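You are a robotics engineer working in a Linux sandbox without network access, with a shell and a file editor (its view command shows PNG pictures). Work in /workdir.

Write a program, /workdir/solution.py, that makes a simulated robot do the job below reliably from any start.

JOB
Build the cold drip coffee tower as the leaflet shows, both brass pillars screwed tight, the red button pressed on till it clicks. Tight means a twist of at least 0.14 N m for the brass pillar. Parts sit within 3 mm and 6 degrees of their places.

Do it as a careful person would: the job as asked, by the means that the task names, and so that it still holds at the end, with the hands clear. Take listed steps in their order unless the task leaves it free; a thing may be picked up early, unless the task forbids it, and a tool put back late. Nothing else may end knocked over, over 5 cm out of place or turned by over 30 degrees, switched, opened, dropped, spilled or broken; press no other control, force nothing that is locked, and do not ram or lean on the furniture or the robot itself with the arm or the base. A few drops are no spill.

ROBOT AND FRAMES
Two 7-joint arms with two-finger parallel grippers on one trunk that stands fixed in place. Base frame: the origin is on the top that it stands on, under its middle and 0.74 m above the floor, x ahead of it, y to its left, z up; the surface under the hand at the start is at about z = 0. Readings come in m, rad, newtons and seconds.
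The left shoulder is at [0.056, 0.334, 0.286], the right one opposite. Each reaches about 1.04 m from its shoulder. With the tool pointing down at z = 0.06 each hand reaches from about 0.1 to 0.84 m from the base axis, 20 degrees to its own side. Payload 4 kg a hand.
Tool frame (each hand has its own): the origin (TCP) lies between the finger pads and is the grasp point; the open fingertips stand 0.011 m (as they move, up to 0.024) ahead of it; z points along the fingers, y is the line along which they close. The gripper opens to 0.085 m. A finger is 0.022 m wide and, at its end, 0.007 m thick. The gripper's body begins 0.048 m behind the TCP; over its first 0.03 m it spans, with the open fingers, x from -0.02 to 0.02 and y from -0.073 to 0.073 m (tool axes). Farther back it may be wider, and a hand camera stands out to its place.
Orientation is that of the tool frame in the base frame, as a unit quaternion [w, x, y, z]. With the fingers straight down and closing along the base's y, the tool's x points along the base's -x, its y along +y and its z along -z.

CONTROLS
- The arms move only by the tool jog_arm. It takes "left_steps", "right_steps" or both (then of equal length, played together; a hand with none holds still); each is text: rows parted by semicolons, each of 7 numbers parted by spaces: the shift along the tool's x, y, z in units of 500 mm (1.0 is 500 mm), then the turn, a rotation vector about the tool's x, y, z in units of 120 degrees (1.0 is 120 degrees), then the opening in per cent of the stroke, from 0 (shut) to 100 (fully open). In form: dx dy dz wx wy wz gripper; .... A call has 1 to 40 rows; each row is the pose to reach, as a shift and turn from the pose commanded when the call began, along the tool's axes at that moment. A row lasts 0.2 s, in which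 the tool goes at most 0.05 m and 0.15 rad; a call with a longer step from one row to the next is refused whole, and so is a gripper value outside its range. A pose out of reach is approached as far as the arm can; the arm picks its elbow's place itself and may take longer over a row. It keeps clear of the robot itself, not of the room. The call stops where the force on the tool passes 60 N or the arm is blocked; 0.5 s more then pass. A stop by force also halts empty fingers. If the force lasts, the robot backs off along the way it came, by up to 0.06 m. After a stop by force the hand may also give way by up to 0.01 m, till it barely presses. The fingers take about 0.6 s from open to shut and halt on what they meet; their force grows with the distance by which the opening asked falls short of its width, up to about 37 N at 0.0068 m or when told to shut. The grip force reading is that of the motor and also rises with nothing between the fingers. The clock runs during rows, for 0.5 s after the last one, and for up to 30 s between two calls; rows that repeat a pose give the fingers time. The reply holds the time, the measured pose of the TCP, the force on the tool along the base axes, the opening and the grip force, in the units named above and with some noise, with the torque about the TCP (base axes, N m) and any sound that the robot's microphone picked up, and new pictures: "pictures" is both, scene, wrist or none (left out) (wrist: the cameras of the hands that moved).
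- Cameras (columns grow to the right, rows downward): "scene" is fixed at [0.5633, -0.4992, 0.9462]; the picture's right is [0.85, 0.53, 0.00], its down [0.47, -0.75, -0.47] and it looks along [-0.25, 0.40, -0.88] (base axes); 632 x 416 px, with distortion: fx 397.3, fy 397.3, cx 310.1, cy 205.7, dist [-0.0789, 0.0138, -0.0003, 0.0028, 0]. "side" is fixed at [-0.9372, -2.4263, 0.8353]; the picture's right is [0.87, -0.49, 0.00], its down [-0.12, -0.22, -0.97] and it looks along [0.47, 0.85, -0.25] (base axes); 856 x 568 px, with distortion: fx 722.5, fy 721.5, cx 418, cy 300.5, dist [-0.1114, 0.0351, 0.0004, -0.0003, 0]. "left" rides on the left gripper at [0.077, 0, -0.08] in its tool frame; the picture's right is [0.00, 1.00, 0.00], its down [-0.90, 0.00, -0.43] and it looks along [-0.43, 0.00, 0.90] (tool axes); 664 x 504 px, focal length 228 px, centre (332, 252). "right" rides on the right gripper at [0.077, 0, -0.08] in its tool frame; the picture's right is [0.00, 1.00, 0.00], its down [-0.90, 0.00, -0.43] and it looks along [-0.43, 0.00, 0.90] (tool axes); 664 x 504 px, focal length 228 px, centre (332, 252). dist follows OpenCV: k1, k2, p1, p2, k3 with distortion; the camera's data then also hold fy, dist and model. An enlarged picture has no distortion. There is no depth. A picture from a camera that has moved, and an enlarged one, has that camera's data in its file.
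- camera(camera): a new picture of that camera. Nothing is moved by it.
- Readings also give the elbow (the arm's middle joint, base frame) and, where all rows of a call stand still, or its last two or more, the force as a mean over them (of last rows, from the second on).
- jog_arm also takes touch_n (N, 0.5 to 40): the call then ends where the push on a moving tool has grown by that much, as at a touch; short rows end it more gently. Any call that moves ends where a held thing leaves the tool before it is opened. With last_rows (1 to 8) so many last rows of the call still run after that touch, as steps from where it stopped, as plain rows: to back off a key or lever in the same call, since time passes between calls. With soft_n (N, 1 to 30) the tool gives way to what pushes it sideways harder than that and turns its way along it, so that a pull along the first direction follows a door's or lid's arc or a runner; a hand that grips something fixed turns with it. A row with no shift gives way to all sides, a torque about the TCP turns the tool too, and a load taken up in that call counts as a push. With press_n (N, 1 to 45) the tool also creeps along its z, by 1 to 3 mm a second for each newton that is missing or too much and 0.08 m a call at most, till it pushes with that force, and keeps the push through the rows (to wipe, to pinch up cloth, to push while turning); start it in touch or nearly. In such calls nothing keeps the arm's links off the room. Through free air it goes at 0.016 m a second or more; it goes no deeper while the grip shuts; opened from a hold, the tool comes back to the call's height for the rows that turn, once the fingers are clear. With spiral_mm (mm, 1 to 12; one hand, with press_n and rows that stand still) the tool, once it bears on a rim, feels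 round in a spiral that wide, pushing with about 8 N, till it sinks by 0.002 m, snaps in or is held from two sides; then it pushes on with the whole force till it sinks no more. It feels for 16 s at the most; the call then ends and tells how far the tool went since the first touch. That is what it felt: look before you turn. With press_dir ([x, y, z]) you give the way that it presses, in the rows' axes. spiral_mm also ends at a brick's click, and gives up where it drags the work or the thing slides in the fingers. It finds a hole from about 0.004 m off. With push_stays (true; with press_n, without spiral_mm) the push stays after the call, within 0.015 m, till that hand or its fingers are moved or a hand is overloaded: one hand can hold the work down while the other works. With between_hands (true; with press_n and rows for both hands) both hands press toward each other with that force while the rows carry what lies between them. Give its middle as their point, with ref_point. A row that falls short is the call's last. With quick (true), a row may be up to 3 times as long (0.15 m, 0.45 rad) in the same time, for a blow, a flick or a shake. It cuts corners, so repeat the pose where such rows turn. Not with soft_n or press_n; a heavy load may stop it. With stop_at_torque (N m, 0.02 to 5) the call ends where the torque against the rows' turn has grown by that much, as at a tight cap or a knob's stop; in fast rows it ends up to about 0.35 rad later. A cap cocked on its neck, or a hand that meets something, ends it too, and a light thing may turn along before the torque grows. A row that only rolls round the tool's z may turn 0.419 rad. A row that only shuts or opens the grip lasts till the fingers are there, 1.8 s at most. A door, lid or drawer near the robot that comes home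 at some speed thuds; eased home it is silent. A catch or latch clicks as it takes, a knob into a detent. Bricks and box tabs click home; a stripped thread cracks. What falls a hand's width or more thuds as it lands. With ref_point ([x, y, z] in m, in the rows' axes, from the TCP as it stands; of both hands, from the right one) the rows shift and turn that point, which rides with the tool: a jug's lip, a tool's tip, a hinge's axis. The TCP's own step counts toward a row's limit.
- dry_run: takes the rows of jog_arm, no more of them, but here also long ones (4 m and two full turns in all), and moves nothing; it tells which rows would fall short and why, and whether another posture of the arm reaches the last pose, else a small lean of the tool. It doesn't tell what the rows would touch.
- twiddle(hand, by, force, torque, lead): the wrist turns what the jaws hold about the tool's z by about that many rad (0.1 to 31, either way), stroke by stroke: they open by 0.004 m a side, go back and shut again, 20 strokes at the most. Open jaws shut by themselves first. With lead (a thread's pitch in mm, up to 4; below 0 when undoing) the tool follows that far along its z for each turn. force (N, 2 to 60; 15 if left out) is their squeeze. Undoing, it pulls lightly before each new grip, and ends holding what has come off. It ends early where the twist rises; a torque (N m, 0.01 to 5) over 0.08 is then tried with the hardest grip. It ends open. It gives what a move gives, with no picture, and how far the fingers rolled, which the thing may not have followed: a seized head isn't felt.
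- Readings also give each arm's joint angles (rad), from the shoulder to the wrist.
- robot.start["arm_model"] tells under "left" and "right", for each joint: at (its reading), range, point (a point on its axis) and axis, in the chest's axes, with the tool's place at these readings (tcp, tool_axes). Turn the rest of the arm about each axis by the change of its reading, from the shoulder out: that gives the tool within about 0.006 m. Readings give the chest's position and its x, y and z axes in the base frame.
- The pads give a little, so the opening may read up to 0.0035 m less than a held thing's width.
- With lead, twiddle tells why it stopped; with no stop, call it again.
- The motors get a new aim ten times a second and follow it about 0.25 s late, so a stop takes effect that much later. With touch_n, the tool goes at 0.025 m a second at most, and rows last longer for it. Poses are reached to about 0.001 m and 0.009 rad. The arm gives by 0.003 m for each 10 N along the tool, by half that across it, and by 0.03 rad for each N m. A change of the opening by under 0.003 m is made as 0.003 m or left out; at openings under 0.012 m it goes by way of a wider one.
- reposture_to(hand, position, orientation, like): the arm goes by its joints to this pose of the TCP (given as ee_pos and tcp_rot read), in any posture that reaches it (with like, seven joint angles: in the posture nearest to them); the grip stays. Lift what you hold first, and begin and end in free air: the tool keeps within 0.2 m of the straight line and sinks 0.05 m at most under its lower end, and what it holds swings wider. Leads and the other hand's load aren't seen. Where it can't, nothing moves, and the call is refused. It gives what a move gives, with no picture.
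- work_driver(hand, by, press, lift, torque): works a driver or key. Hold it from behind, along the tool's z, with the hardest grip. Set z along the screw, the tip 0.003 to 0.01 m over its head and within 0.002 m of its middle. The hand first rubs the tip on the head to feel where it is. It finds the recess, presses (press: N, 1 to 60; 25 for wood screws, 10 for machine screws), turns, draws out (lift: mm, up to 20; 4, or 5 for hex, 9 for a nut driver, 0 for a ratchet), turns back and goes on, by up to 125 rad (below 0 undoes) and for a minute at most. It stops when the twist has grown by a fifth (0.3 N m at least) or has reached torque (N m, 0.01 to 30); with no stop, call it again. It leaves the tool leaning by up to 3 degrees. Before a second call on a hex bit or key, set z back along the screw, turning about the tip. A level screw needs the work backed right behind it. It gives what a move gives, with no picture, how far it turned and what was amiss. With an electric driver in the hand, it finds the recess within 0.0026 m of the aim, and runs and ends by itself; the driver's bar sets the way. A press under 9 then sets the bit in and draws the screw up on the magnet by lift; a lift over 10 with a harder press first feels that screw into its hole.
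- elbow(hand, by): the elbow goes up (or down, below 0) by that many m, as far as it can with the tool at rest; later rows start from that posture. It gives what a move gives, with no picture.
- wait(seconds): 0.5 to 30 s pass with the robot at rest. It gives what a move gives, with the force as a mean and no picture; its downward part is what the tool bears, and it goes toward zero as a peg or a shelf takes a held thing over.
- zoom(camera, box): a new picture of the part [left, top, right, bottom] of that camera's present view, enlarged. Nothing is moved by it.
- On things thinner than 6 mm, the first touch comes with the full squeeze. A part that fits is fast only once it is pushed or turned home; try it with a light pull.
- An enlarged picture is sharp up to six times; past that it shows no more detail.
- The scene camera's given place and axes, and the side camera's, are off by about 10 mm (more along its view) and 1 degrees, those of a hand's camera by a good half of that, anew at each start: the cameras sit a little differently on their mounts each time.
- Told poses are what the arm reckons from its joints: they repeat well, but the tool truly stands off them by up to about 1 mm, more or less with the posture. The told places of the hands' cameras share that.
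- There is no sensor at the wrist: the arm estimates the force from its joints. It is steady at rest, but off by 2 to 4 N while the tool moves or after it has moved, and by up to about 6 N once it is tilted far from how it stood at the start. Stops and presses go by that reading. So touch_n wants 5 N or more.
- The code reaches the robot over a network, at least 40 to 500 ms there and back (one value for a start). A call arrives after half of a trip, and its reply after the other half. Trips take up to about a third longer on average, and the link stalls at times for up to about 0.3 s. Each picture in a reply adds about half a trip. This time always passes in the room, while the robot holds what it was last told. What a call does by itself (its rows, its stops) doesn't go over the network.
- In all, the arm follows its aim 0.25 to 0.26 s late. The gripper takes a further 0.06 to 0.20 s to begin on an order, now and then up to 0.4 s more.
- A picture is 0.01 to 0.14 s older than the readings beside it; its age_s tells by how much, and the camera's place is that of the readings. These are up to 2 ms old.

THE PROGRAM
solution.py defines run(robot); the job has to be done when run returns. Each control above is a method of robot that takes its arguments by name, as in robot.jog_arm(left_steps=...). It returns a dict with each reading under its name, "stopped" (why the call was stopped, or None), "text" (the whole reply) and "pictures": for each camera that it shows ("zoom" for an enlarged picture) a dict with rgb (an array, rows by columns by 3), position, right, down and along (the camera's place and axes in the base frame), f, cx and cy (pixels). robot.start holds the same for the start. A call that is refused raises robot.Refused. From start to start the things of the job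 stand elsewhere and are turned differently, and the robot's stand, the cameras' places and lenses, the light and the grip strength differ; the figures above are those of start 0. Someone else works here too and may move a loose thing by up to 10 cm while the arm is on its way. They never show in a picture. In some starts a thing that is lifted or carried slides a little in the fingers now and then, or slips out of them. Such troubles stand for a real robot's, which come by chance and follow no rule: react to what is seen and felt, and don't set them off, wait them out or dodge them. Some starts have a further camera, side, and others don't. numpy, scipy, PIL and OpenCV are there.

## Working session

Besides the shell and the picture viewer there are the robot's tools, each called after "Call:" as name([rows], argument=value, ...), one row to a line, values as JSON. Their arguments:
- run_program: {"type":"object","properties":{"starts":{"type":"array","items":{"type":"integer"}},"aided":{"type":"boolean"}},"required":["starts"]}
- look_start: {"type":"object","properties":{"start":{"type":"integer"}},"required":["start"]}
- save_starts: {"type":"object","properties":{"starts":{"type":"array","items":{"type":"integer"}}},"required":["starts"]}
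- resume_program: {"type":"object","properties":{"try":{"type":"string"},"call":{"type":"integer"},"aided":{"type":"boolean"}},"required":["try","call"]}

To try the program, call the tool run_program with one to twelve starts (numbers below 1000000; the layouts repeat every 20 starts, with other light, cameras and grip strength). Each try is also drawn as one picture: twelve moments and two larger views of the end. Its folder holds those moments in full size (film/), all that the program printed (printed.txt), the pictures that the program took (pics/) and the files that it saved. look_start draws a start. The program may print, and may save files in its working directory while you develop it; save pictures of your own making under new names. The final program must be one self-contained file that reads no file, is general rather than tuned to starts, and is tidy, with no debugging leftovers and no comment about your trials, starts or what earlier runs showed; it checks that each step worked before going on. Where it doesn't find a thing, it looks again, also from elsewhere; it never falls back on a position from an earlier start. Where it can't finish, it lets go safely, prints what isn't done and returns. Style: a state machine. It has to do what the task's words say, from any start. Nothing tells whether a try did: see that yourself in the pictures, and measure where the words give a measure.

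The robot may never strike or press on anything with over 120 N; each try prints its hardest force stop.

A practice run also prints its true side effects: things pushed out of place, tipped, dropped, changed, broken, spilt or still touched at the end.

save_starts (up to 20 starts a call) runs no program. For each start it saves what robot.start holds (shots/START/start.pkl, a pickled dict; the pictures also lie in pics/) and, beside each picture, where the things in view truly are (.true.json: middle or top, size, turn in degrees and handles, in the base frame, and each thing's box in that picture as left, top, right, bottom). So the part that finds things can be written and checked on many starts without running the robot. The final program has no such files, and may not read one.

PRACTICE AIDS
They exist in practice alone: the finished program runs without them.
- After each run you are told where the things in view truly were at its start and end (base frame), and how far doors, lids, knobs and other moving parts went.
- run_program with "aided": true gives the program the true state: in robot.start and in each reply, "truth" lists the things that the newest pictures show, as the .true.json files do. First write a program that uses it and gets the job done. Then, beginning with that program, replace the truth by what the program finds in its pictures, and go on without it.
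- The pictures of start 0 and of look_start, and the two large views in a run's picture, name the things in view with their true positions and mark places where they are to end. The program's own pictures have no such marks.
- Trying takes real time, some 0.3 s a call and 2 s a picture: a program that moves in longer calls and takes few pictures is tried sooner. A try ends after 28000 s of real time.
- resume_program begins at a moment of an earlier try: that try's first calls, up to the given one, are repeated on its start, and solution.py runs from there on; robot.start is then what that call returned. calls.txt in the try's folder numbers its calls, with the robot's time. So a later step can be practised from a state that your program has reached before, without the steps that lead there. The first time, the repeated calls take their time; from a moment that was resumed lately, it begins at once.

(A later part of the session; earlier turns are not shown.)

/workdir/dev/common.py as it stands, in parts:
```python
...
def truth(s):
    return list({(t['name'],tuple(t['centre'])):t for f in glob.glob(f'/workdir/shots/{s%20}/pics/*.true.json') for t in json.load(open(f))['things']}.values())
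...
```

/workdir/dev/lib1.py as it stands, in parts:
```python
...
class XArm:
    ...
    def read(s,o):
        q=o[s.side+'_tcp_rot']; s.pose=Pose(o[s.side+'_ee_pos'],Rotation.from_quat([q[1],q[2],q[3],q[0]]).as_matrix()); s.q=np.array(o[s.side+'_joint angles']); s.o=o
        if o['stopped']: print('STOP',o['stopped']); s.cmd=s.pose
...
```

```bash
cd /workdir; cat src/f_search.py dev/common.py dev/t_det.py
```

```text
# ------------------------------------------------------------ finding things

def nearest_views(views, thing, count):
    """The views that show the thing largest."""
    views = [view for view in views if view.camera.local(thing.middle)[2] > 0.03 and view.shows(
        view.project(thing.middle), -thing.shape.size / view.pixel_size(thing.middle))]
    return sorted(views, key=lambda view: norm(view.camera.p - thing.middle) / view.f
                  * (1 + view.hides(thing.middle) + ~view.shows(view.project(thing.middle))))[:count]


def merit(edges, colour, seen):
    return edges * np.sqrt(np.clip(colour / 0.6, 0, 1) * np.minimum(seen / 0.7, 1))


def evidence(thing, views, others=()):
    """How surely (0 to 1) the views show the thing where it is thought to be, by its edges and colour."""
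    edges, colours, seen = 0.0, [], 1e-6
    for view in views:
        eye = thing.pose.local(view.camera.p)
        whole = thing.shape.edges(eye)[3].sum()
        points, tangents, weights = seen_edges(view, thing, others)
        if len(points) > 3:
            uv, normals = image_normals(view, thing.pose.apply(points), tangents @ thing.pose.R.T)
            tensor = view.edge_tensor(max(1, 0.3 * MM / view.pixel_size(thing.middle)))
            edges += edge_response(tensor, uv[None], normals)[0] @ weights / whole
            seen += weights.sum() / whole
        skin = thing.pose.apply(thing.shape.skin(eye))
        skin = skin[in_sight(view, skin, others) > 0.5]
        if len(skin):
            colours.extend(likeness(sample(view.tones, view.project(skin)[None])[0], COLOURS[thing.kind]))
    return merit(edges / seen, np.mean(colours or [0.3]), seen)


class Search:
    """Looks in some views for a thing of one kind, among the things that are known already."""

    def __init__(self, kind, views, others):
        self.kind, self.shape, self.views, self.others = kind, SHAPES[kind], views, others
        self.step = float(np.clip(0.1 * self.shape.radius + 0.0015, 0.002, 0.012))
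        blocks = [other.pose.apply(cloud) for other in others if other.kind not in SUPPORTS
                  for cloud in other.shape.clouds]
        self.maps = {}
        for view in views:
            unexplained = np.float32((view.free == FAR) & (view.depth_before(blocks) == FAR))
            unexplained[[0, -1]], unexplained[:, [0, -1]] = 0, 0
            self.maps[view] = cv2.merge([unexplained, unexplained * likeness(view.tones, COLOURS[kind])])

    def best(self, low, high, fallen=False):
        """The likeliest thing between two corners of the table, and its evidence."""
        found = [self._settled(guess, fallen) for guess in self._guesses(low, high, fallen)]
        return max((each for each in found if not self._clashes(each[0])), key=lambda each: each[1], default=(None, 0))

    def _attitudes(self, fallen, tilted):
        """The ways in which the thing may be turned."""
        if not self.shape.round:
            spins = np.radians([-3, 0, 3] if self.kind in ("leaflet", "mat") else np.arange(0, 180, 7.5))
            return [turn(UP * spin) @ turn(-EY * np.pi / 3 * (self.kind == "leaflet")) for spin in spins]
        tilts = [(0.0, 1)] + [(np.radians(16), 8)] * (tilted and self.shape.radius > 0.02)
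        if fallen:
            tilts += [(tilt, 1 + int(np.sin(tilt) * 450 * self.shape.size + 8 * (tilt < 3)))
                      for tilt in self.shape.fallen_tilts()]
        return [turn(heading(angle) * tilt) for tilt, count in tilts for angle in 2 * np.pi * np.arange(count) / count]

    def _guesses(self, low, high, fallen):
        """The few places where a coarse scan makes the thing likeliest."""
        grid = ground_grid(low, high, self.step)
        colour = np.zeros(grid.shape[:2] + (2,), np.float32)
        for view in self.views:
            for height in (0.2, 0.6):
                colour += sample(self.maps[view], view.project(grid + UP * (0.006 + height * self.shape.height)))
        colour = cv2.blur(colour[:, :, 1] / (colour[:, :, 0] + 0.5), (3, 3))
        likely = cv2.dilate(np.uint8(colour > 0.15), np.ones((7, 7))) > 0
        scored = []
        for i, j in np.ndindex(*-(-np.array(likely.shape) // 16)):
            tile = np.s_[16 * i:16 * i + 16, 16 * j:16 * j + 16]
            if likely[tile].any():
                scored += [self._scan(axes, grid[tile][likely[tile]], self.step, 3)
                           for axes in self._attitudes(fallen, False)]
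        guesses = []
        for thing, _ in sorted(scored, key=lambda each: -each[1]):
            if len(guesses) < 4 and all(norm(thing.middle - other.middle) > 4 * self.step for other in guesses):
                guesses.append(thing)
        return guesses

    def _settled(self, guess, fallen):
        """The guess after a finer scan and a fit, and its evidence."""
        near = ground_grid((-3 * self.step,) * 2, (3 * self.step,) * 2, self.step / 2).reshape(-1, 3)
        attitudes = self._attitudes(fallen, True) if self.shape.round else [
            turn(UP * spin) @ guess.pose.R for spin in np.radians([-4, -2, 0, 2, 4])]
        scored = [self._scan(axes, near + guess.middle * [1, 1, 0], self.step / 2, 4) for axes in attitudes]
        found = []
        for thing, score in sorted(scored, key=lambda each: -each[1] - 0.05 * (each[0].pose.tilt < 0.01))[:2]:
            views, plain = nearest_views(self.views, thing, 4), thing.pose.tilt < 0.01 or not self.shape.round
            leeway = leeway_of([0.003, 0.003, 0.001 if plain else 0.004], 0.0 if plain else 0.1, 0.03)
            thing = thing.at(fit(thing, views, leeway, self.others, self.step))
            found.append((thing, evidence(thing, views, self.others) - 0.03 * (not plain)))
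        return max(found, key=lambda each: each[1])

    def _scan(self, axes, places, step, view_count):
        """The best of the places (of its middle, seen from above) for the thing turned that way, and its merit."""
        thing = Thing(self.kind, Pose(-axes @ self.shape.middle, axes))
        shifts = places + UP * (support_height(self.others, places, self.kind)[:, None]
                                - thing.pose.apply(self.shape.points)[:, 2].min())
        centre = shifts.mean(axis=0)
        edges, seen, colour = 0.0, np.full(len(shifts), 1e-6), np.zeros((len(shifts), 2))
        for view in nearest_views(self.views, thing.at(thing.pose.moved(centre)), view_count):
            eye = thing.pose.local(view.camera.p - centre)
            points, tangents, _, weights = (some(rows, 90) for rows in self.shape.edges(eye))
            points, skin = thing.pose.apply(points), thing.pose.apply(some(self.shape.skin(eye), 20))
            normals = image_normals(view, points + centre, tangents @ axes.T)[1]
            uv = view.project(np.concatenate([points, skin]) + shifts[:, None])
            shown = sample(self.maps[view], uv)
            weights = shown[:, :len(points), 0] * weights / weights.sum()
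            tensor = view.edge_tensor(max(1, 0.5 * step / view.pixel_size(centre)))
            edges += np.sum(edge_response(tensor, uv[:, :len(points)], normals) * weights, axis=1)
            seen += weights.sum(axis=1)
            colour += shown[:, len(points):].sum(axis=1)
        merits = merit(edges / seen, colour[:, 1] / (colour[:, 0] + 1), seen)
        return thing.at(thing.pose.moved(shifts[np.argmax(merits)])), merits.max()

    def _clashes(self, thing):
        """Whether the thing would stand where another one is."""
        return any(other.shape.holds(other.pose.local(thing.middle)) or thing.shape.holds(thing.pose.local(other.middle))
                   for other in self.others if other.kind not in SUPPORTS or other.kind == thing.kind)


SUPPORTS = ("mat", "socket", "ring")


def support_height(things, places, kind):
    """The height at which a thing of that kind rests at each of the places."""
    height = np.zeros(len(places))
    for mat in things:
        if mat.kind == "mat" != kind:
            on_it = np.all(np.abs(mat.pose.local(places))[:, :2] < mat.shape.bodies[0].half[:2], axis=1)
            height[on_it] = mat.shape.height + 0.008 * (kind in ("coaster", "deck"))
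    return height


def table_bounds(views):
    """The corners of the wooden top."""
    grid = ground_grid((-0.06, -0.8), (0.9, 0.9), 0.01)
    wooden, seen = np.zeros((2,) + grid.shape[:2])
    for view in views:
        uv = view.project(grid)
        shown = view.shows(uv) & ~view.hides(grid)
        wooden, seen = wooden + shown * likeness(sample(view.tones, uv), WOOD), seen + shown
    wooden = cv2.morphologyEx(np.uint8(wooden > 0.35 * seen + 0.01), cv2.MORPH_OPEN, np.ones((3, 3))) > 0
    x, y = grid[wooden.sum(axis=1) > 10, 0, 0], grid[0, wooden.sum(axis=0) > 10, 1]
    return np.array([x.min(), y.min()]), np.array([x.max(), y.max()])
import sys,glob,json,pickle,os,time
for _f in sorted(glob.glob('/workdir/src/*.py')): exec(compile(open(_f).read(),_f,'exec'))
np.set_printoptions(precision=3,suppress=True,linewidth=170)
def pic(f):
    j=json.load(open(f[:-3]+'json')); j['rgb']=cv2.imread(f)[:,:,::-1]
    if isinstance(j['right'],dict): j['arms']=dict(right=j['right'],left=j['left']); j['right']=np.cross(j['down'],j['along'])
    return j
def mstr(m): return np.r_[m.p*1000,np.degrees(turn_vector(m.R))]
_M={}
def mount_of(d,side):
    if (d,side) not in _M: _M[d,side]=calibrate([View(pic(f'{d}/pics/000_{side}.png')),View(pic(f'{d}/cal_{side}.png'))])[0]
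    return _M[d,side]
def truth(s):
    return list({(t['name'],tuple(t['centre'])):t for f in glob.glob(f'/workdir/shots/{s%20}/pics/*.true.json') for t in json.load(open(f))['things']}.values())
def overlay(v,things,others=(),gam=.7,k=1):
    im=(255*(v.rgb/255)**gam).astype(np.uint8)[:,:,::-1].copy()
    if k!=1: im=cv2.resize(im,None,fx=k,fy=k,interpolation=cv2.INTER_CUBIC)
    for t in things:
        p,_,w=seen_edges(v,t,[o for o in others if o is not t])
        for (a,b),ww in zip(v.project(t.pose.apply(p))*k-.5,w):
            cv2.circle(im,(int(a*16),int(b*16)),14,(0,255,0) if ww>.9 else (255,255,0) if ww>.4 else (255,0,255),-1,cv2.LINE_AA,4)
    return im
def sheet(ims,cols,out='/workdir/dev/t.png'):
    ims=list(ims)
    while len(ims)%cols: ims.append(ims[0]*0)
    cv2.imwrite(out,np.vstack([np.hstack(ims[i:i+cols]) for i in range(0,len(ims),cols)]))
def pstr(p): return f'{p.p*1000} tilt {np.degrees(p.axis[:2])} yaw {np.degrees(p.yaw):.2f}'
KIND={'drip tower base':'base','cork coaster':'coaster','glass carafe':'carafe','carafe collar':'collar','walnut deck':'deck','pillar finial':'finial','amber coffee chamber':'chamber','stem filter':'filter','drip spreader':'spreader','drip valve seat':'seat','valve rod':'rod','blue water tank':'tank','tank lid':'lid','brass pillar':'pillar'}
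def true_things(s):
    out=[]
    for t in truth(s):
        k=KIND.get(t['name'],'button'); th=Thing(k,upright(np.array(t['centre'])-SHAPES[k].middle,np.radians(t['yaw']))); th.tilt=t['tilt']; out.append(th)
    return out
def survey006(st):
    d=f'runs/006_start{st}/pics'; V=[]
    for side,z in(('right','001'),('left','002')):
        m=calibrate([View(pic(f'{d}/000_{side}.png')),View(pic(f'{d}/{z}_zoom.png'))])[0]
        g=white_balance(View(pic(f'{d}/000_{side}.png'),m)); V+=[View(pic(f),m,gain=g,robot_blocks=COLS) for f in sorted(glob.glob(f'{d}/0*_{side}.png'))]
    return V
def topview(V,z=0.008,x=(-.05,.8),y=(-.65,.75),res=.001):
    g=np.stack(np.meshgrid(np.arange(x[1],x[0],-res),np.arange(y[1],y[0],-res),[z],indexing='ij'),-1)[:,:,0]; acc=0;n=0
    for v in V:
        uv=v.project(g); w=(v.shows(uv)&~v.hides(g)&(v.camera.local(g)[...,2]>.05))/norm(g-v.camera.p)**14
        acc=acc+sample(v.rgb,uv)*w[...,None]; n=n+w
    im=(255*(acc/(n[...,None]+1e-9)/255)**.7).astype(np.uint8)[:,:,::-1].copy()
    for a in np.arange(-.6,.8,.1):
        r,c=int((x[1]-a)/res),int((y[1]-a)/res); cv2.line(im,(0,r),(9999,r),(255,0,255),1); cv2.line(im,(c,0),(c,9999),(255,0,255),1); cv2.putText(im,f'{a:.1f}',(c,10),0,.4,(0,0,255)); cv2.putText(im,f'{a:.1f}',(0,r),0,.4,(0,0,255))
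    return im

COLS=[np.concatenate([swept((r,z),np.arange(12)*np.pi/6) for z in (z0,z0+.05)])+[x,y,0] for x,y,r,h in((.056,.334,.05,.35),(.056,-.334,.05,.35),(0,0,.06,.1)) for z0 in np.arange(0,h,.05)]
exec(open('dev/common.py').read())
ORDER='leaflet mat mat base deck deck coaster tank collar chamber spreader lid seat pillar pillar socket ring filter rod carafe finial finial button'.split()
def detect(V,s,show=True):
    lo,hi=table_bounds(V); print('table',lo,hi); T=[]; TT=true_things(s); out=[]
    for k in ORDER:
        t0=time.time(); S=Search(k,V,T); t,e=S.best(lo,hi); dt=time.time()-t0
        if t is None: out.append(f'{k}:NONE'); continue
        T.append(t); c=[(norm(t.middle-o.middle),o.tilt) for o in TT if o.kind==k]; err=min(c) if c else (0,0)
        last=ORDER.count(k)==sum(o.kind==k for o in T); e2=Search(k,V,T).best(lo,hi)[1] if last and show else 0
        out.append(f'{k} {e:.2f}/{e2:.2f} {err[0]*1000:.0f}mm'+(f' t{np.degrees(t.pose.tilt):.0f}/{err[1]}' if k!='leaflet' and (err[1] or t.pose.tilt>.01) else '')+f' {dt:.1f}s')
    print(s,' | '.join(out)); return T
if __name__=='__main__':
    for k,sh in SHAPES.items(): print(k,np.degrees(sh.fallen_tilts()).round(),end='; ')
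    for s in map(int,sys.argv[1:]):
        V=survey006(s); T=detect(V,s)
    sheet([overlay(v,T,T) for v in V[:6]],3)
```

```bash
cd /workdir; sed -i 's/\* (tilted and self.shape.radius > 0.02)/* bool(tilted and self.shape.radius > 0.02)/' src/f_search.py; time python3 dev/t_det.py 0 1
```

```text
leaflet []; mat []; socket [ 90. 180.]; ring [ 90. 180.]; base []; coaster [ 90. 180.]; carafe [180.  90.]; collar [ 90. 180.]; deck []; pillar [90.]; chamber [180.  65.  98.]; filter [106. 180.]; spreader [ 90. 180.]; finial [90.]; seat [ 38. 142. 180.]; rod [90.]; tank [ 90. 180.]; lid [180.]; button [ 90. 180.]; table [-0.06 -0.54] [0.72 0.64]
0 leaflet 0.79/0.20 0mm 1.5s | mat 0.74/0.00 0mm 1.0s | mat 0.51/0.00 0mm 0.8s | base 0.54/0.13 1mm 6.7s | deck 0.62/0.00 1mm 7.0s | deck 0.23/0.19 300mm 7.0s | coaster 0.63/0.18 1mm 1.1s | tank 0.66/0.00 2mm 0.4s | collar 0.87/0.07 2mm 0.9s | chamber 0.58/0.06 2mm 1.8s | spreader 0.89/0.14 1mm 0.9s | lid:NONE | seat 0.60/0.00 2mm 1.5s | pillar 0.54/0.00 2mm 2.0s | pillar 0.52/0.11 54mm 1.9s | socket:NONE | ring 0.62/0.35 0mm 1.1s | filter 0.45/0.00 1mm 1.6s | rod 0.34/0.16 407mm 3.2s | carafe 0.37/0.09 1mm 2.6s | finial 0.67/0.00 2mm 0.8s | finial 0.64/0.22 2mm 0.8s | button 0.77/0.00 0mm 0.5s
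table [-0.06 -0.59] [0.63 0.59]
1 leaflet 0.72/0.15 0mm 1.5s | mat 0.64/0.00 0mm 1.0s | mat 0.58/0.28 0mm 0.8s | base 0.62/0.17 2mm 6.0s | deck 0.66/0.00 2mm 5.4s | deck 0.34/0.22 340mm 5.3s | coaster 0.65/0.13 3mm t18/0 1.1s | tank 0.76/0.05 2mm 0.9s | collar 0.84/0.09 1mm 0.9s | chamber 0.58/0.04 2mm 1.1s | spreader 0.91/0.29 2mm 1.1s | lid 0.41/0.00 2mm t17/13 2.4s | seat 0.66/0.00 1mm 1.4s | pillar 0.57/0.00 2mm 1.3s | pillar 0.54/0.09 56mm 1.3s | socket:NONE | ring 0.56/0.00 0mm 1.0s | filter 0.53/0.00 2mm 1.5s | rod 0.13/0.28 228mm 3.0s | carafe:NONE | finial 0.73/0.00 2mm 0.8s | finial 0.68/0.00 2mm 0.8s | button 0.69/0.00 0mm 0.5s
real	2m37.665s
user	2m34.217s
sys	0m1.332s
```

```bash
cd /workdir; cat solution.py | tail -120; cat dev/lib1.py
```

```text
            if error[0] > 0.003:
                return None
            postures.append(q[0])
        return np.array(postures)

    def postures(self, pose):
        """Postures that reach the pose, for a range of elbow places."""
        reach = pose.p - self.hand * pose.axis - self.shoulder
        span = norm(reach)
        if not abs(self.upper - self.fore) + 0.05 < span < self.upper + self.fore - 0.015:
            return np.zeros((0, 7))
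        along = reach / span
        side = unit(np.cross(UP + 1e-3 * EX, along))
        swivel = np.radians(np.arange(-100, 101, 12.5))[:, None]
        out = np.cos(swivel) * np.cross(along, side) + np.sin(swivel) * side
        ahead = (self.upper ** 2 - self.fore ** 2 + span ** 2) / (2 * span)
        elbow = ahead * along + np.sqrt(self.upper ** 2 - ahead ** 2) * out
        upper, fore = unit(elbow), unit(reach - elbow)
        hinge = unit(np.cross(upper, fore))
        first = self._euler(np.stack([np.cross(hinge, upper), hinge, upper], axis=2))
        last = self._euler(np.stack([np.cross(hinge, fore), hinge, fore], axis=1) @ pose.R @ self.tool.R.T)
        bend = np.arccos(np.sum(upper * fore, axis=1))[:, None]
        q = np.hstack([first, bend, last])
        flipped = q * [1, -1, 1, 1, 1, 1, 1] + [np.pi, 0, np.pi, 0, 0, 0, 0]
        q = wrap(np.vstack([q, flipped]) * self.signs)
        for _ in range(3):
            q, error = self.step(q, pose.p, pose.R)
        return q[(error < 0.003) & (self.margin(q) > 0.05)]

    def margin(self, q):
        return np.minimum(q - self.limits[:, 0], self.limits[:, 1] - q).min(axis=-1)

    @staticmethod
    def _euler(R):
        """The angles of a z, y, z joint triple."""
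        return np.stack([np.arctan2(R[:, 1, 2], R[:, 0, 2]), np.arccos(np.clip(R[:, 2, 2], -1, 1)),
                         np.arctan2(R[:, 2, 1], -R[:, 2, 0])], axis=1)

import time, json, pickle
np.set_printoptions(precision=4,suppress=True,linewidth=170)
CAM0=Pose([.077,0,-.08],np.array([[0,1.,0],[-.9026,0,-.4305],[-.4305,0,.9026]]).T)
class XArm:
    def __init__(s, robot, side):
        s.r=robot; s.side=side; s.chain=Chain(robot.start['arm_model'][side],Pose(robot.start['chest position'])); s.g=100
        s.read(robot.start); s.cmd=s.pose
    def read(s,o):
        q=o[s.side+'_tcp_rot']; s.pose=Pose(o[s.side+'_ee_pos'],Rotation.from_quat([q[1],q[2],q[3],q[0]]).as_matrix()); s.q=np.array(o[s.side+'_joint angles']); s.o=o
        if o['stopped']: print('STOP',o['stopped']); s.cmd=s.pose
    def go(s,T,g=None,step=0.045,hold=0,**kw):
        g=s.g if g is None else g
        d=s.cmd.local(T.p); w=turn_vector(s.cmd.R.T@T.R)
        n=max(1,int(np.ceil(max(norm(d)/step,norm(w)/0.14))))
        rows=[' '.join('%.6f'%v for v in list(d*min(k,n)/n/0.5)+list(w*min(k,n)/n/(2*np.pi/3))+[g]) for k in range(1,n+1+hold)]
        o=s.r.jog_arm(**{s.side+'_steps':';'.join(rows)},**kw)
        s.cmd=T; s.g=g; s.read(o); return o
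    def best(s,T):
        q=s.chain.postures(T)
        if not len(q): return None
        P=s.chain.forward(q)[0]
        c=-P[:,3,2]*3+0.3*np.abs(q-s.q).max(1)+3*np.maximum(0,.35-s.chain.margin(q))+20*np.maximum(0,P[:,3,1]-.5)+20*np.maximum(0,.15-np.abs(P[:,3,1]))
        return q[np.argmin(c)]
    def rep(s,T):
        q=s.best(T); x,y,z,w=Rotation.from_matrix(T.R).as_quat(); t0=s.o['time']; q0=s.q
        o=s.r.reposture_to(hand=s.side,position=T.p.tolist(),orientation=[w,x,y,z],like=q.tolist())
        s.cmd=T; s.read(o); print(s.side,'rep dq',round(np.abs(q-q0).max(),2),'t',o['time'],'qerr',round(np.abs(s.q-q).max(),2),'perr',np.round(1000*(s.pose.p-T.p),1),s.q); return o
    def zoom(s,P,k):
        c=(s.cmd*CAM0).local(P); u,v=332+227.5*c[0]/c[2],252+227.5*c[1]/c[2]; w=332/k; h=252/k
        u=np.clip(u,w,664-w); v=np.clip(v,h,504-h)
        return s.r.zoom(camera=s.side,box=[float(u-w),float(v-h),float(u+w),float(v+h)])
def at_cam(c,yaw,lean=0):
    R=tool_axes(np.radians(yaw),np.radians(lean)); return Pose(np.array(c)-R@CAM0.p,R)
def tip(w): return (11+np.sqrt(57.5**2-(37-(85.3-w)/2)**2)-44)/1000
def path(s,p,yaw,lean=0,g=None,**kw):
    """straight move with yaw (deg, unwrapped) and lean interpolated"""
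    p=np.array(p,float); g=s.g if g is None else g
    y0,l0=getattr(s,'yl',(0,0)); n=int(max(1,np.ceil(max(norm(p-s.cmd.p)/.045,np.hypot(yaw-y0,lean-l0)/8))))
    rows=[]
    for k in np.arange(1,n+1)/n:
        T=Pose(s.cmd.p+(p-s.cmd.p)*k,tool_axes(np.radians(y0+(yaw-y0)*k),np.radians(l0+(lean-l0)*k)))
        rows.append(T)
    while rows:
        part=rows[:20]; rows=rows[20:]
        txt=';'.join(' '.join('%.6f'%v for v in list(s.cmd.local(T.p)/.5)+list(turn_vector(s.cmd.R.T@T.R)/(2*np.pi/3))+[g]) for T in part)
        o=s.r.jog_arm(**{s.side+'_steps':txt},**kw); s.cmd=part[-1]; s.read(o)
    s.yl=(yaw,lean); s.g=g; return o
XArm.path=path
LOG={}
def keep(name,o):
    for k,p in o['pictures'].items():
        p=dict(p); cv2.imwrite(name+'.png',p.pop('rgb')[:,:,::-1]); p={a:np.asarray(b).tolist() for a,b in p.items()}
        for s,A in ARMS.items(): p[s]=dict(p=A.pose.p.tolist(),R=A.pose.R.tolist(),w=A.o[s+'_grip_width'])
        json.dump(p,open(name+'.json','w'))
ARMS={}
def show(H,V,name,xy,z0,zmid,w,tipz,yaw,syaw,k=4):
    # grasp with finger tips at tipz
    z=tipz+tip(w); H.path([*xy,.22],yaw,g=min(100,(w+24)/.853)); H.path([*xy,z+.07],yaw)
    keep(name+'_look',H.zoom([*xy,zmid],k*.8))
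    H.path([*xy,z],yaw); o=H.go(H.cmd,g=0,hold=0); print(name,o[H.side+'_grip_width'],o[H.side+'_gripper_force'])
    H.path([*xy,.22],yaw); dz=z-zmid
    H.path([.33,0,.24+dz],syaw); P=H.cmd.p+H.cmd.axis*dz
    keep(name+'_own',H.zoom(P,k*.65)); keep(name+'_side',V.zoom(P,k))
    if name in('carafe','coaster'): keep(name+'_wide',V.r.camera(camera=V.side))
    sg=1 if H.side=='right' else -1
    H.path([.33,.0,.335+dz],syaw,30); P=H.cmd.p+H.cmd.axis*dz; keep(name+'_under',V.zoom(P,k))
    H.path([.33,-.05*sg,.25],syaw,0)
    H.path([*xy,.22],yaw); H.path([*xy,z+.0005],yaw); H.go(H.cmd,g=min(100,(w+24)/.853)); H.path([*xy,.22],yaw)
def run(robot):
    R=XArm(robot,'right'); L=XArm(robot,'left'); ARMS.update(right=R,left=L)
    for A in (R,L): keep('cal_'+A.side,robot.zoom(camera=A.side,box=[166,252,498,504]))
    T=[t for t in robot.start['truth'] if 'base' in t['name']][0]
    c=np.array(T['centre']); c[2]=0
    L.path([.36,.40,.33],20)
    for A,sg in ((R,1),(L,-1)):
        for i,(yaw,lean,h) in enumerate([(0,0,.17),(-45,0,.17),(45,0,.17),(90,0,.17),(135,0,.17),(180,0,.17),(45,0,.25),(45,-25,.19),(45,25,.19)]):
            p=c+[0,0,h]-heading(np.radians(yaw*sg))*(.07*lean/25)
            if i==0: A.path([p[0],p[1],.30],yaw*sg,lean)
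            if i==5: continue
            A.path(p,yaw*sg,lean)
            keep(f'{A.side}{i}a',A.zoom(c+[0,0,.05],1.8 if h<.2 else 2.5))
        if A is R: R.path([.36,-.36,.33],-20,0)

import time, json, pickle
np.set_printoptions(precision=4,suppress=True,linewidth=170)
CAM0=Pose([.077,0,-.08],np.array([[0,1.,0],[-.9026,0,-.4305],[-.4305,0,.9026]]).T)
class XArm:
    def __init__(s, robot, side):
        s.r=robot; s.side=side; s.chain=Chain(robot.start['arm_model'][side],Pose(robot.start['chest position'])); s.g=100
        s.read(robot.start); s.cmd=s.pose
    def read(s,o):
        q=o[s.side+'_tcp_rot']; s.pose=Pose(o[s.side+'_ee_pos'],Rotation.from_quat([q[1],q[2],q[3],q[0]]).as_matrix()); s.q=np.array(o[s.side+'_joint angles']); s.o=o
        if o['stopped']: print('STOP',o['stopped']); s.cmd=s.pose
    def go(s,T,g=None,step=0.045,hold=0,**kw):
        g=s.g if g is None else g
        d=s.cmd.local(T.p); w=turn_vector(s.cmd.R.T@T.R)
        n=max(1,int(np.ceil(max(norm(d)/step,norm(w)/0.14))))
        rows=[' '.join('%.6f'%v for v in list(d*min(k,n)/n/0.5)+list(w*min(k,n)/n/(2*np.pi/3))+[g]) for k in range(1,n+1+hold)]
        o=s.r.jog_arm(**{s.side+'_steps':';'.join(rows)},**kw)
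        s.cmd=T; s.g=g; s.read(o); return o
    def best(s,T):
        q=s.chain.postures(T)
        if not len(q): return None
        P=s.chain.forward(q)[0]
        c=-P[:,3,2]*3+0.3*np.abs(q-s.q).max(1)+3*np.maximum(0,.35-s.chain.margin(q))+20*np.maximum(0,P[:,3,1]-.5)+20*np.maximum(0,.15-np.abs(P[:,3,1]))
        return q[np.argmin(c)]
    def rep(s,T):
        q=s.best(T); x,y,z,w=Rotation.from_matrix(T.R).as_quat(); t0=s.o['time']; q0=s.q
        o=s.r.reposture_to(hand=s.side,position=T.p.tolist(),orientation=[w,x,y,z],like=q.tolist())
        s.cmd=T; s.read(o); print(s.side,'rep dq',round(np.abs(q-q0).max(),2),'t',o['time'],'qerr',round(np.abs(s.q-q).max(),2),'perr',np.round(1000*(s.pose.p-T.p),1),s.q); return o
    def zoom(s,P,k):
        c=(s.cmd*CAM0).local(P); u,v=332+227.5*c[0]/c[2],252+227.5*c[1]/c[2]; w=332/k; h=252/k
        u=np.clip(u,w,664-w); v=np.clip(v,h,504-h)
        return s.r.zoom(camera=s.side,box=[float(u-w),float(v-h),float(u+w),float(v+h)])
def at_cam(c,yaw,lean=0):
    R=tool_axes(np.radians(yaw),np.radians(lean)); return Pose(np.array(c)-R@CAM0.p,R)
def tip(w): return (11+np.sqrt(57.5**2-(37-(85.3-w)/2)**2)-44)/1000
def path(s,p,yaw,lean=0,g=None,**kw):
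    """straight move with yaw (deg, unwrapped) and lean interpolated"""
    p=np.array(p,float); g=s.g if g is None else g
    y0,l0=getattr(s,'yl',(0,0)); n=int(max(1,np.ceil(max(norm(p-s.cmd.p)/.045,np.hypot(yaw-y0,lean-l0)/8))))
    rows=[]
    for k in np.arange(1,n+1)/n:
        T=Pose(s.cmd.p+(p-s.cmd.p)*k,tool_axes(np.radians(y0+(yaw-y0)*k),np.radians(l0+(lean-l0)*k)))
        rows.append(T)
    while rows:
        part=rows[:20]; rows=rows[20:]
        txt=';'.join(' '.join('%.6f'%v for v in list(s.cmd.local(T.p)/.5)+list(turn_vector(s.cmd.R.T@T.R)/(2*np.pi/3))+[g]) for T in part)
        o=s.r.jog_arm(**{s.side+'_steps':txt},**kw); s.cmd=part[-1]; s.read(o)
    s.yl=(yaw,lean); s.g=g; return o
XArm.path=path
```

View /workdir/dev/t.png

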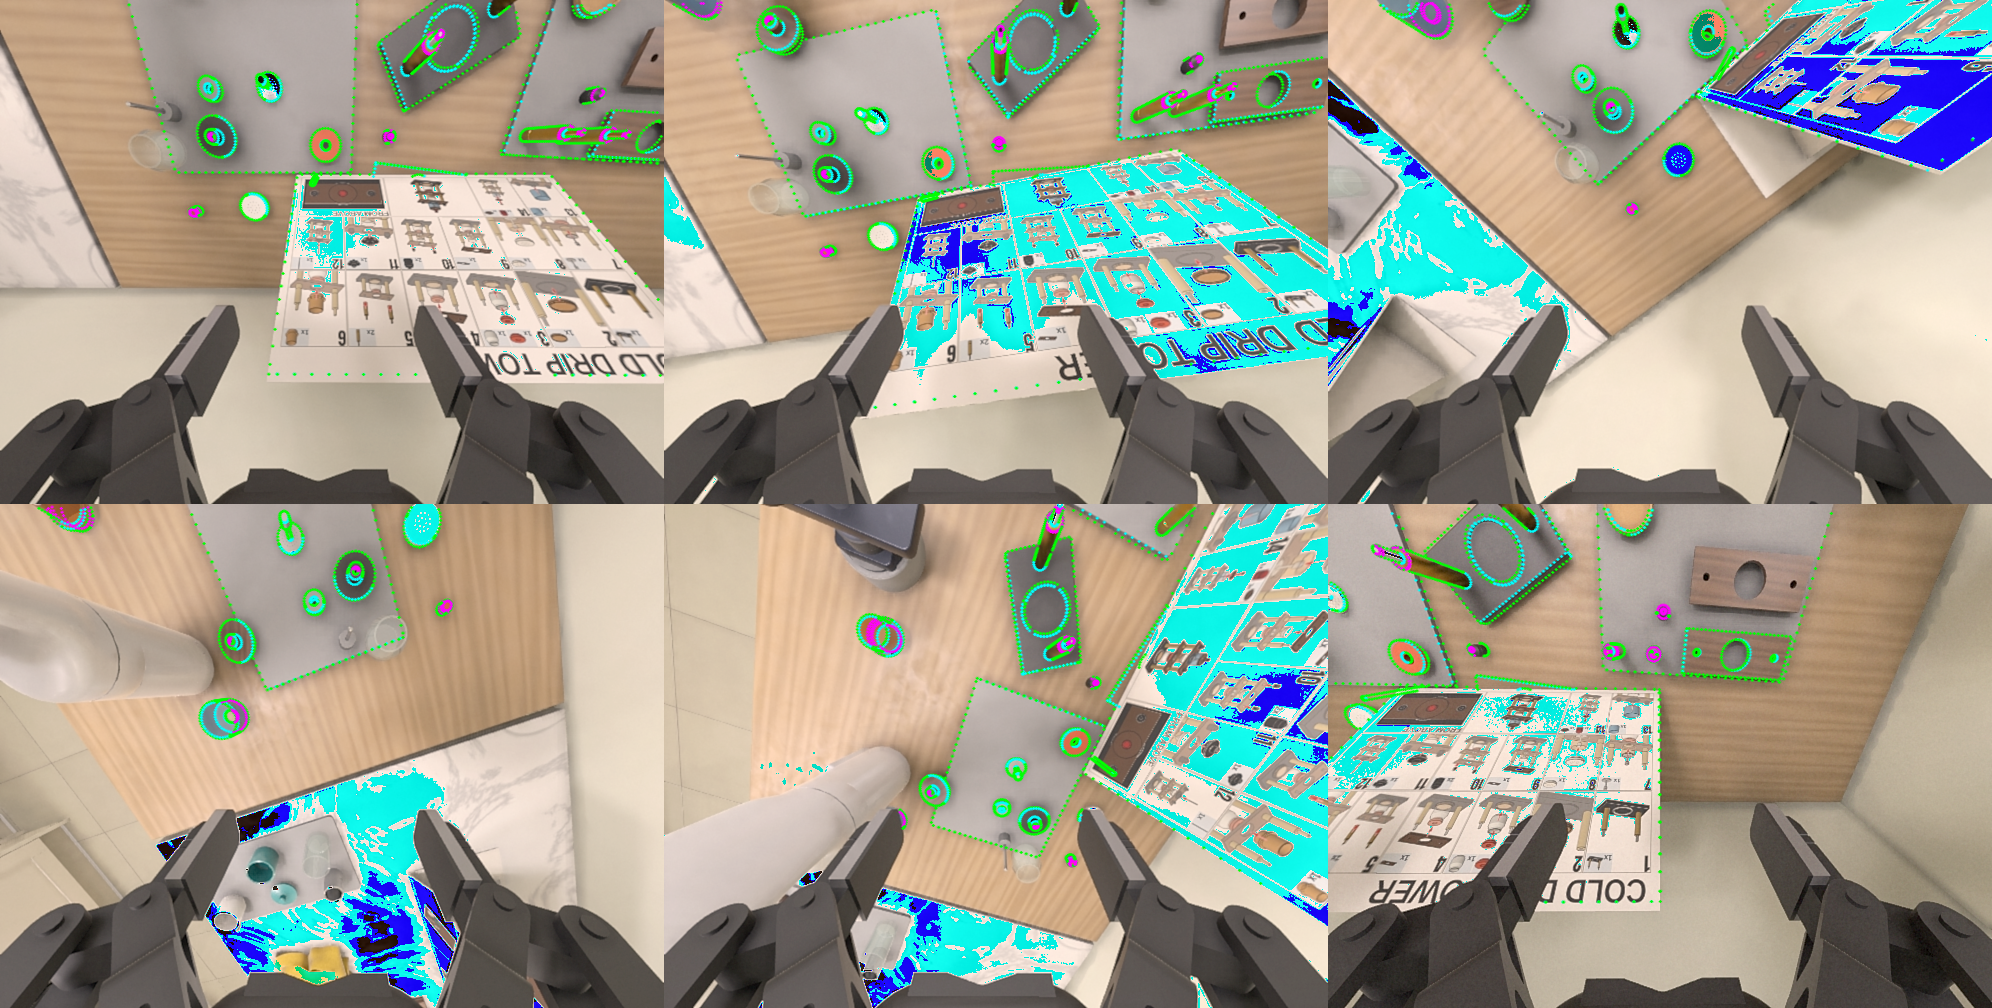

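```bash
cd /workdir; sed -i 's/im=(255\*(v.rgb\/255)\*\*gam)/im=(255*np.clip(v.rgb\/255,0,1)**gam)/' dev/common.py; python3 -c "
exec(open('dev/common.py').read())
for s in (0,1,2):
    for t in truth(s):
        if s==0 or 'deck' in t['name']: print(s,t['name'],t['centre'],t['size'],t['yaw'],t['tilt'],{k:v for k,v in t.items() if k not in('name','centre','size','yaw','tilt','box')})
"
```

```text
0 drip tower base [0.299, 0.06, 0.061] [0.16, 0.09, 0.121] -89.0 0 {'foot_top_z': [0.0, 0.121]}
0 cork coaster [0.288, 0.214, 0.021] [0.058, 0.058, 0.009] -93.0 0 {'foot_top_z': [0.016, 0.025]}
0 glass carafe [0.324, -0.148, 0.036] [0.056, 0.056, 0.056] 165.0 0 {'foot_top_z': [0.008, 0.064]}
0 carafe collar [0.322, -0.285, 0.015] [0.046, 0.046, 0.014] -98.0 0 {'foot_top_z': [0.008, 0.022]}
0 walnut deck [0.363, 0.37, 0.02] [0.152, 0.06, 0.008] -93.0 0 {'foot_top_z': [0.016, 0.024]}
0 walnut deck [0.452, 0.364, 0.02] [0.152, 0.06, 0.008] -93.0 0 {'foot_top_z': [0.016, 0.024]}
0 pillar finial [0.383, 0.263, 0.019] [0.018, 0.018, 0.023] 13.0 0 {'foot_top_z': [0.008, 0.031]}
0 pillar finial [0.389, 0.095, 0.011] [0.018, 0.018, 0.023] 179.0 0 {'foot_top_z': [0.0, 0.023]}
0 amber coffee chamber [0.2, -0.205, 0.026] [0.052, 0.052, 0.052] 171.0 0 {'foot_top_z': [0.0, 0.052]}
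0 stem filter [0.401, -0.239, 0.03] [0.034, 0.034, 0.044] -169.0 0 {'foot_top_z': [0.008, 0.052]}
0 drip spreader [0.452, -0.006, 0.007] [0.046, 0.046, 0.014] -125.0 0 {'foot_top_z': [0.0, 0.014]}
0 drip valve seat [0.563, -0.327, 0.02] [0.054, 0.054, 0.04] 154.0 0 {'foot_top_z': [0.0, 0.04]}
0 valve rod [0.415, -0.337, 0.05] [0.005, 0.005, 0.085] -90.0 0 {'foot_top_z': [0.008, 0.093]}
0 blue water tank [0.21, -0.325, 0.023] [0.058, 0.058, 0.046] -58.0 0 {'foot_top_z': [0.0, 0.046]}
0 tank lid [0.163, -0.103, 0.01] [0.058, 0.058, 0.02] 24.0 0 {'foot_top_z': [0.0, 0.021]}
0 brass pillar [0.45, 0.244, 0.051] [0.018, 0.018, 0.087] -93.0 0 {'foot_top_z': [0.008, 0.095]}
1 walnut deck [0.259, 0.327, 0.02] [0.152, 0.06, 0.008] -93.0 0 {'foot_top_z': [0.016, 0.024]}
1 walnut deck [0.349, 0.322, 0.02] [0.152, 0.06, 0.008] -93.0 0 {'foot_top_z': [0.016, 0.024]}
2 walnut deck [0.242, 0.37, 0.02] [0.152, 0.06, 0.008] -89.0 0 {'foot_top_z': [0.016, 0.024]}
2 walnut deck [0.332, 0.372, 0.02] [0.152, 0.06, 0.008] -89.0 0 {'foot_top_z': [0.016, 0.024]}
```

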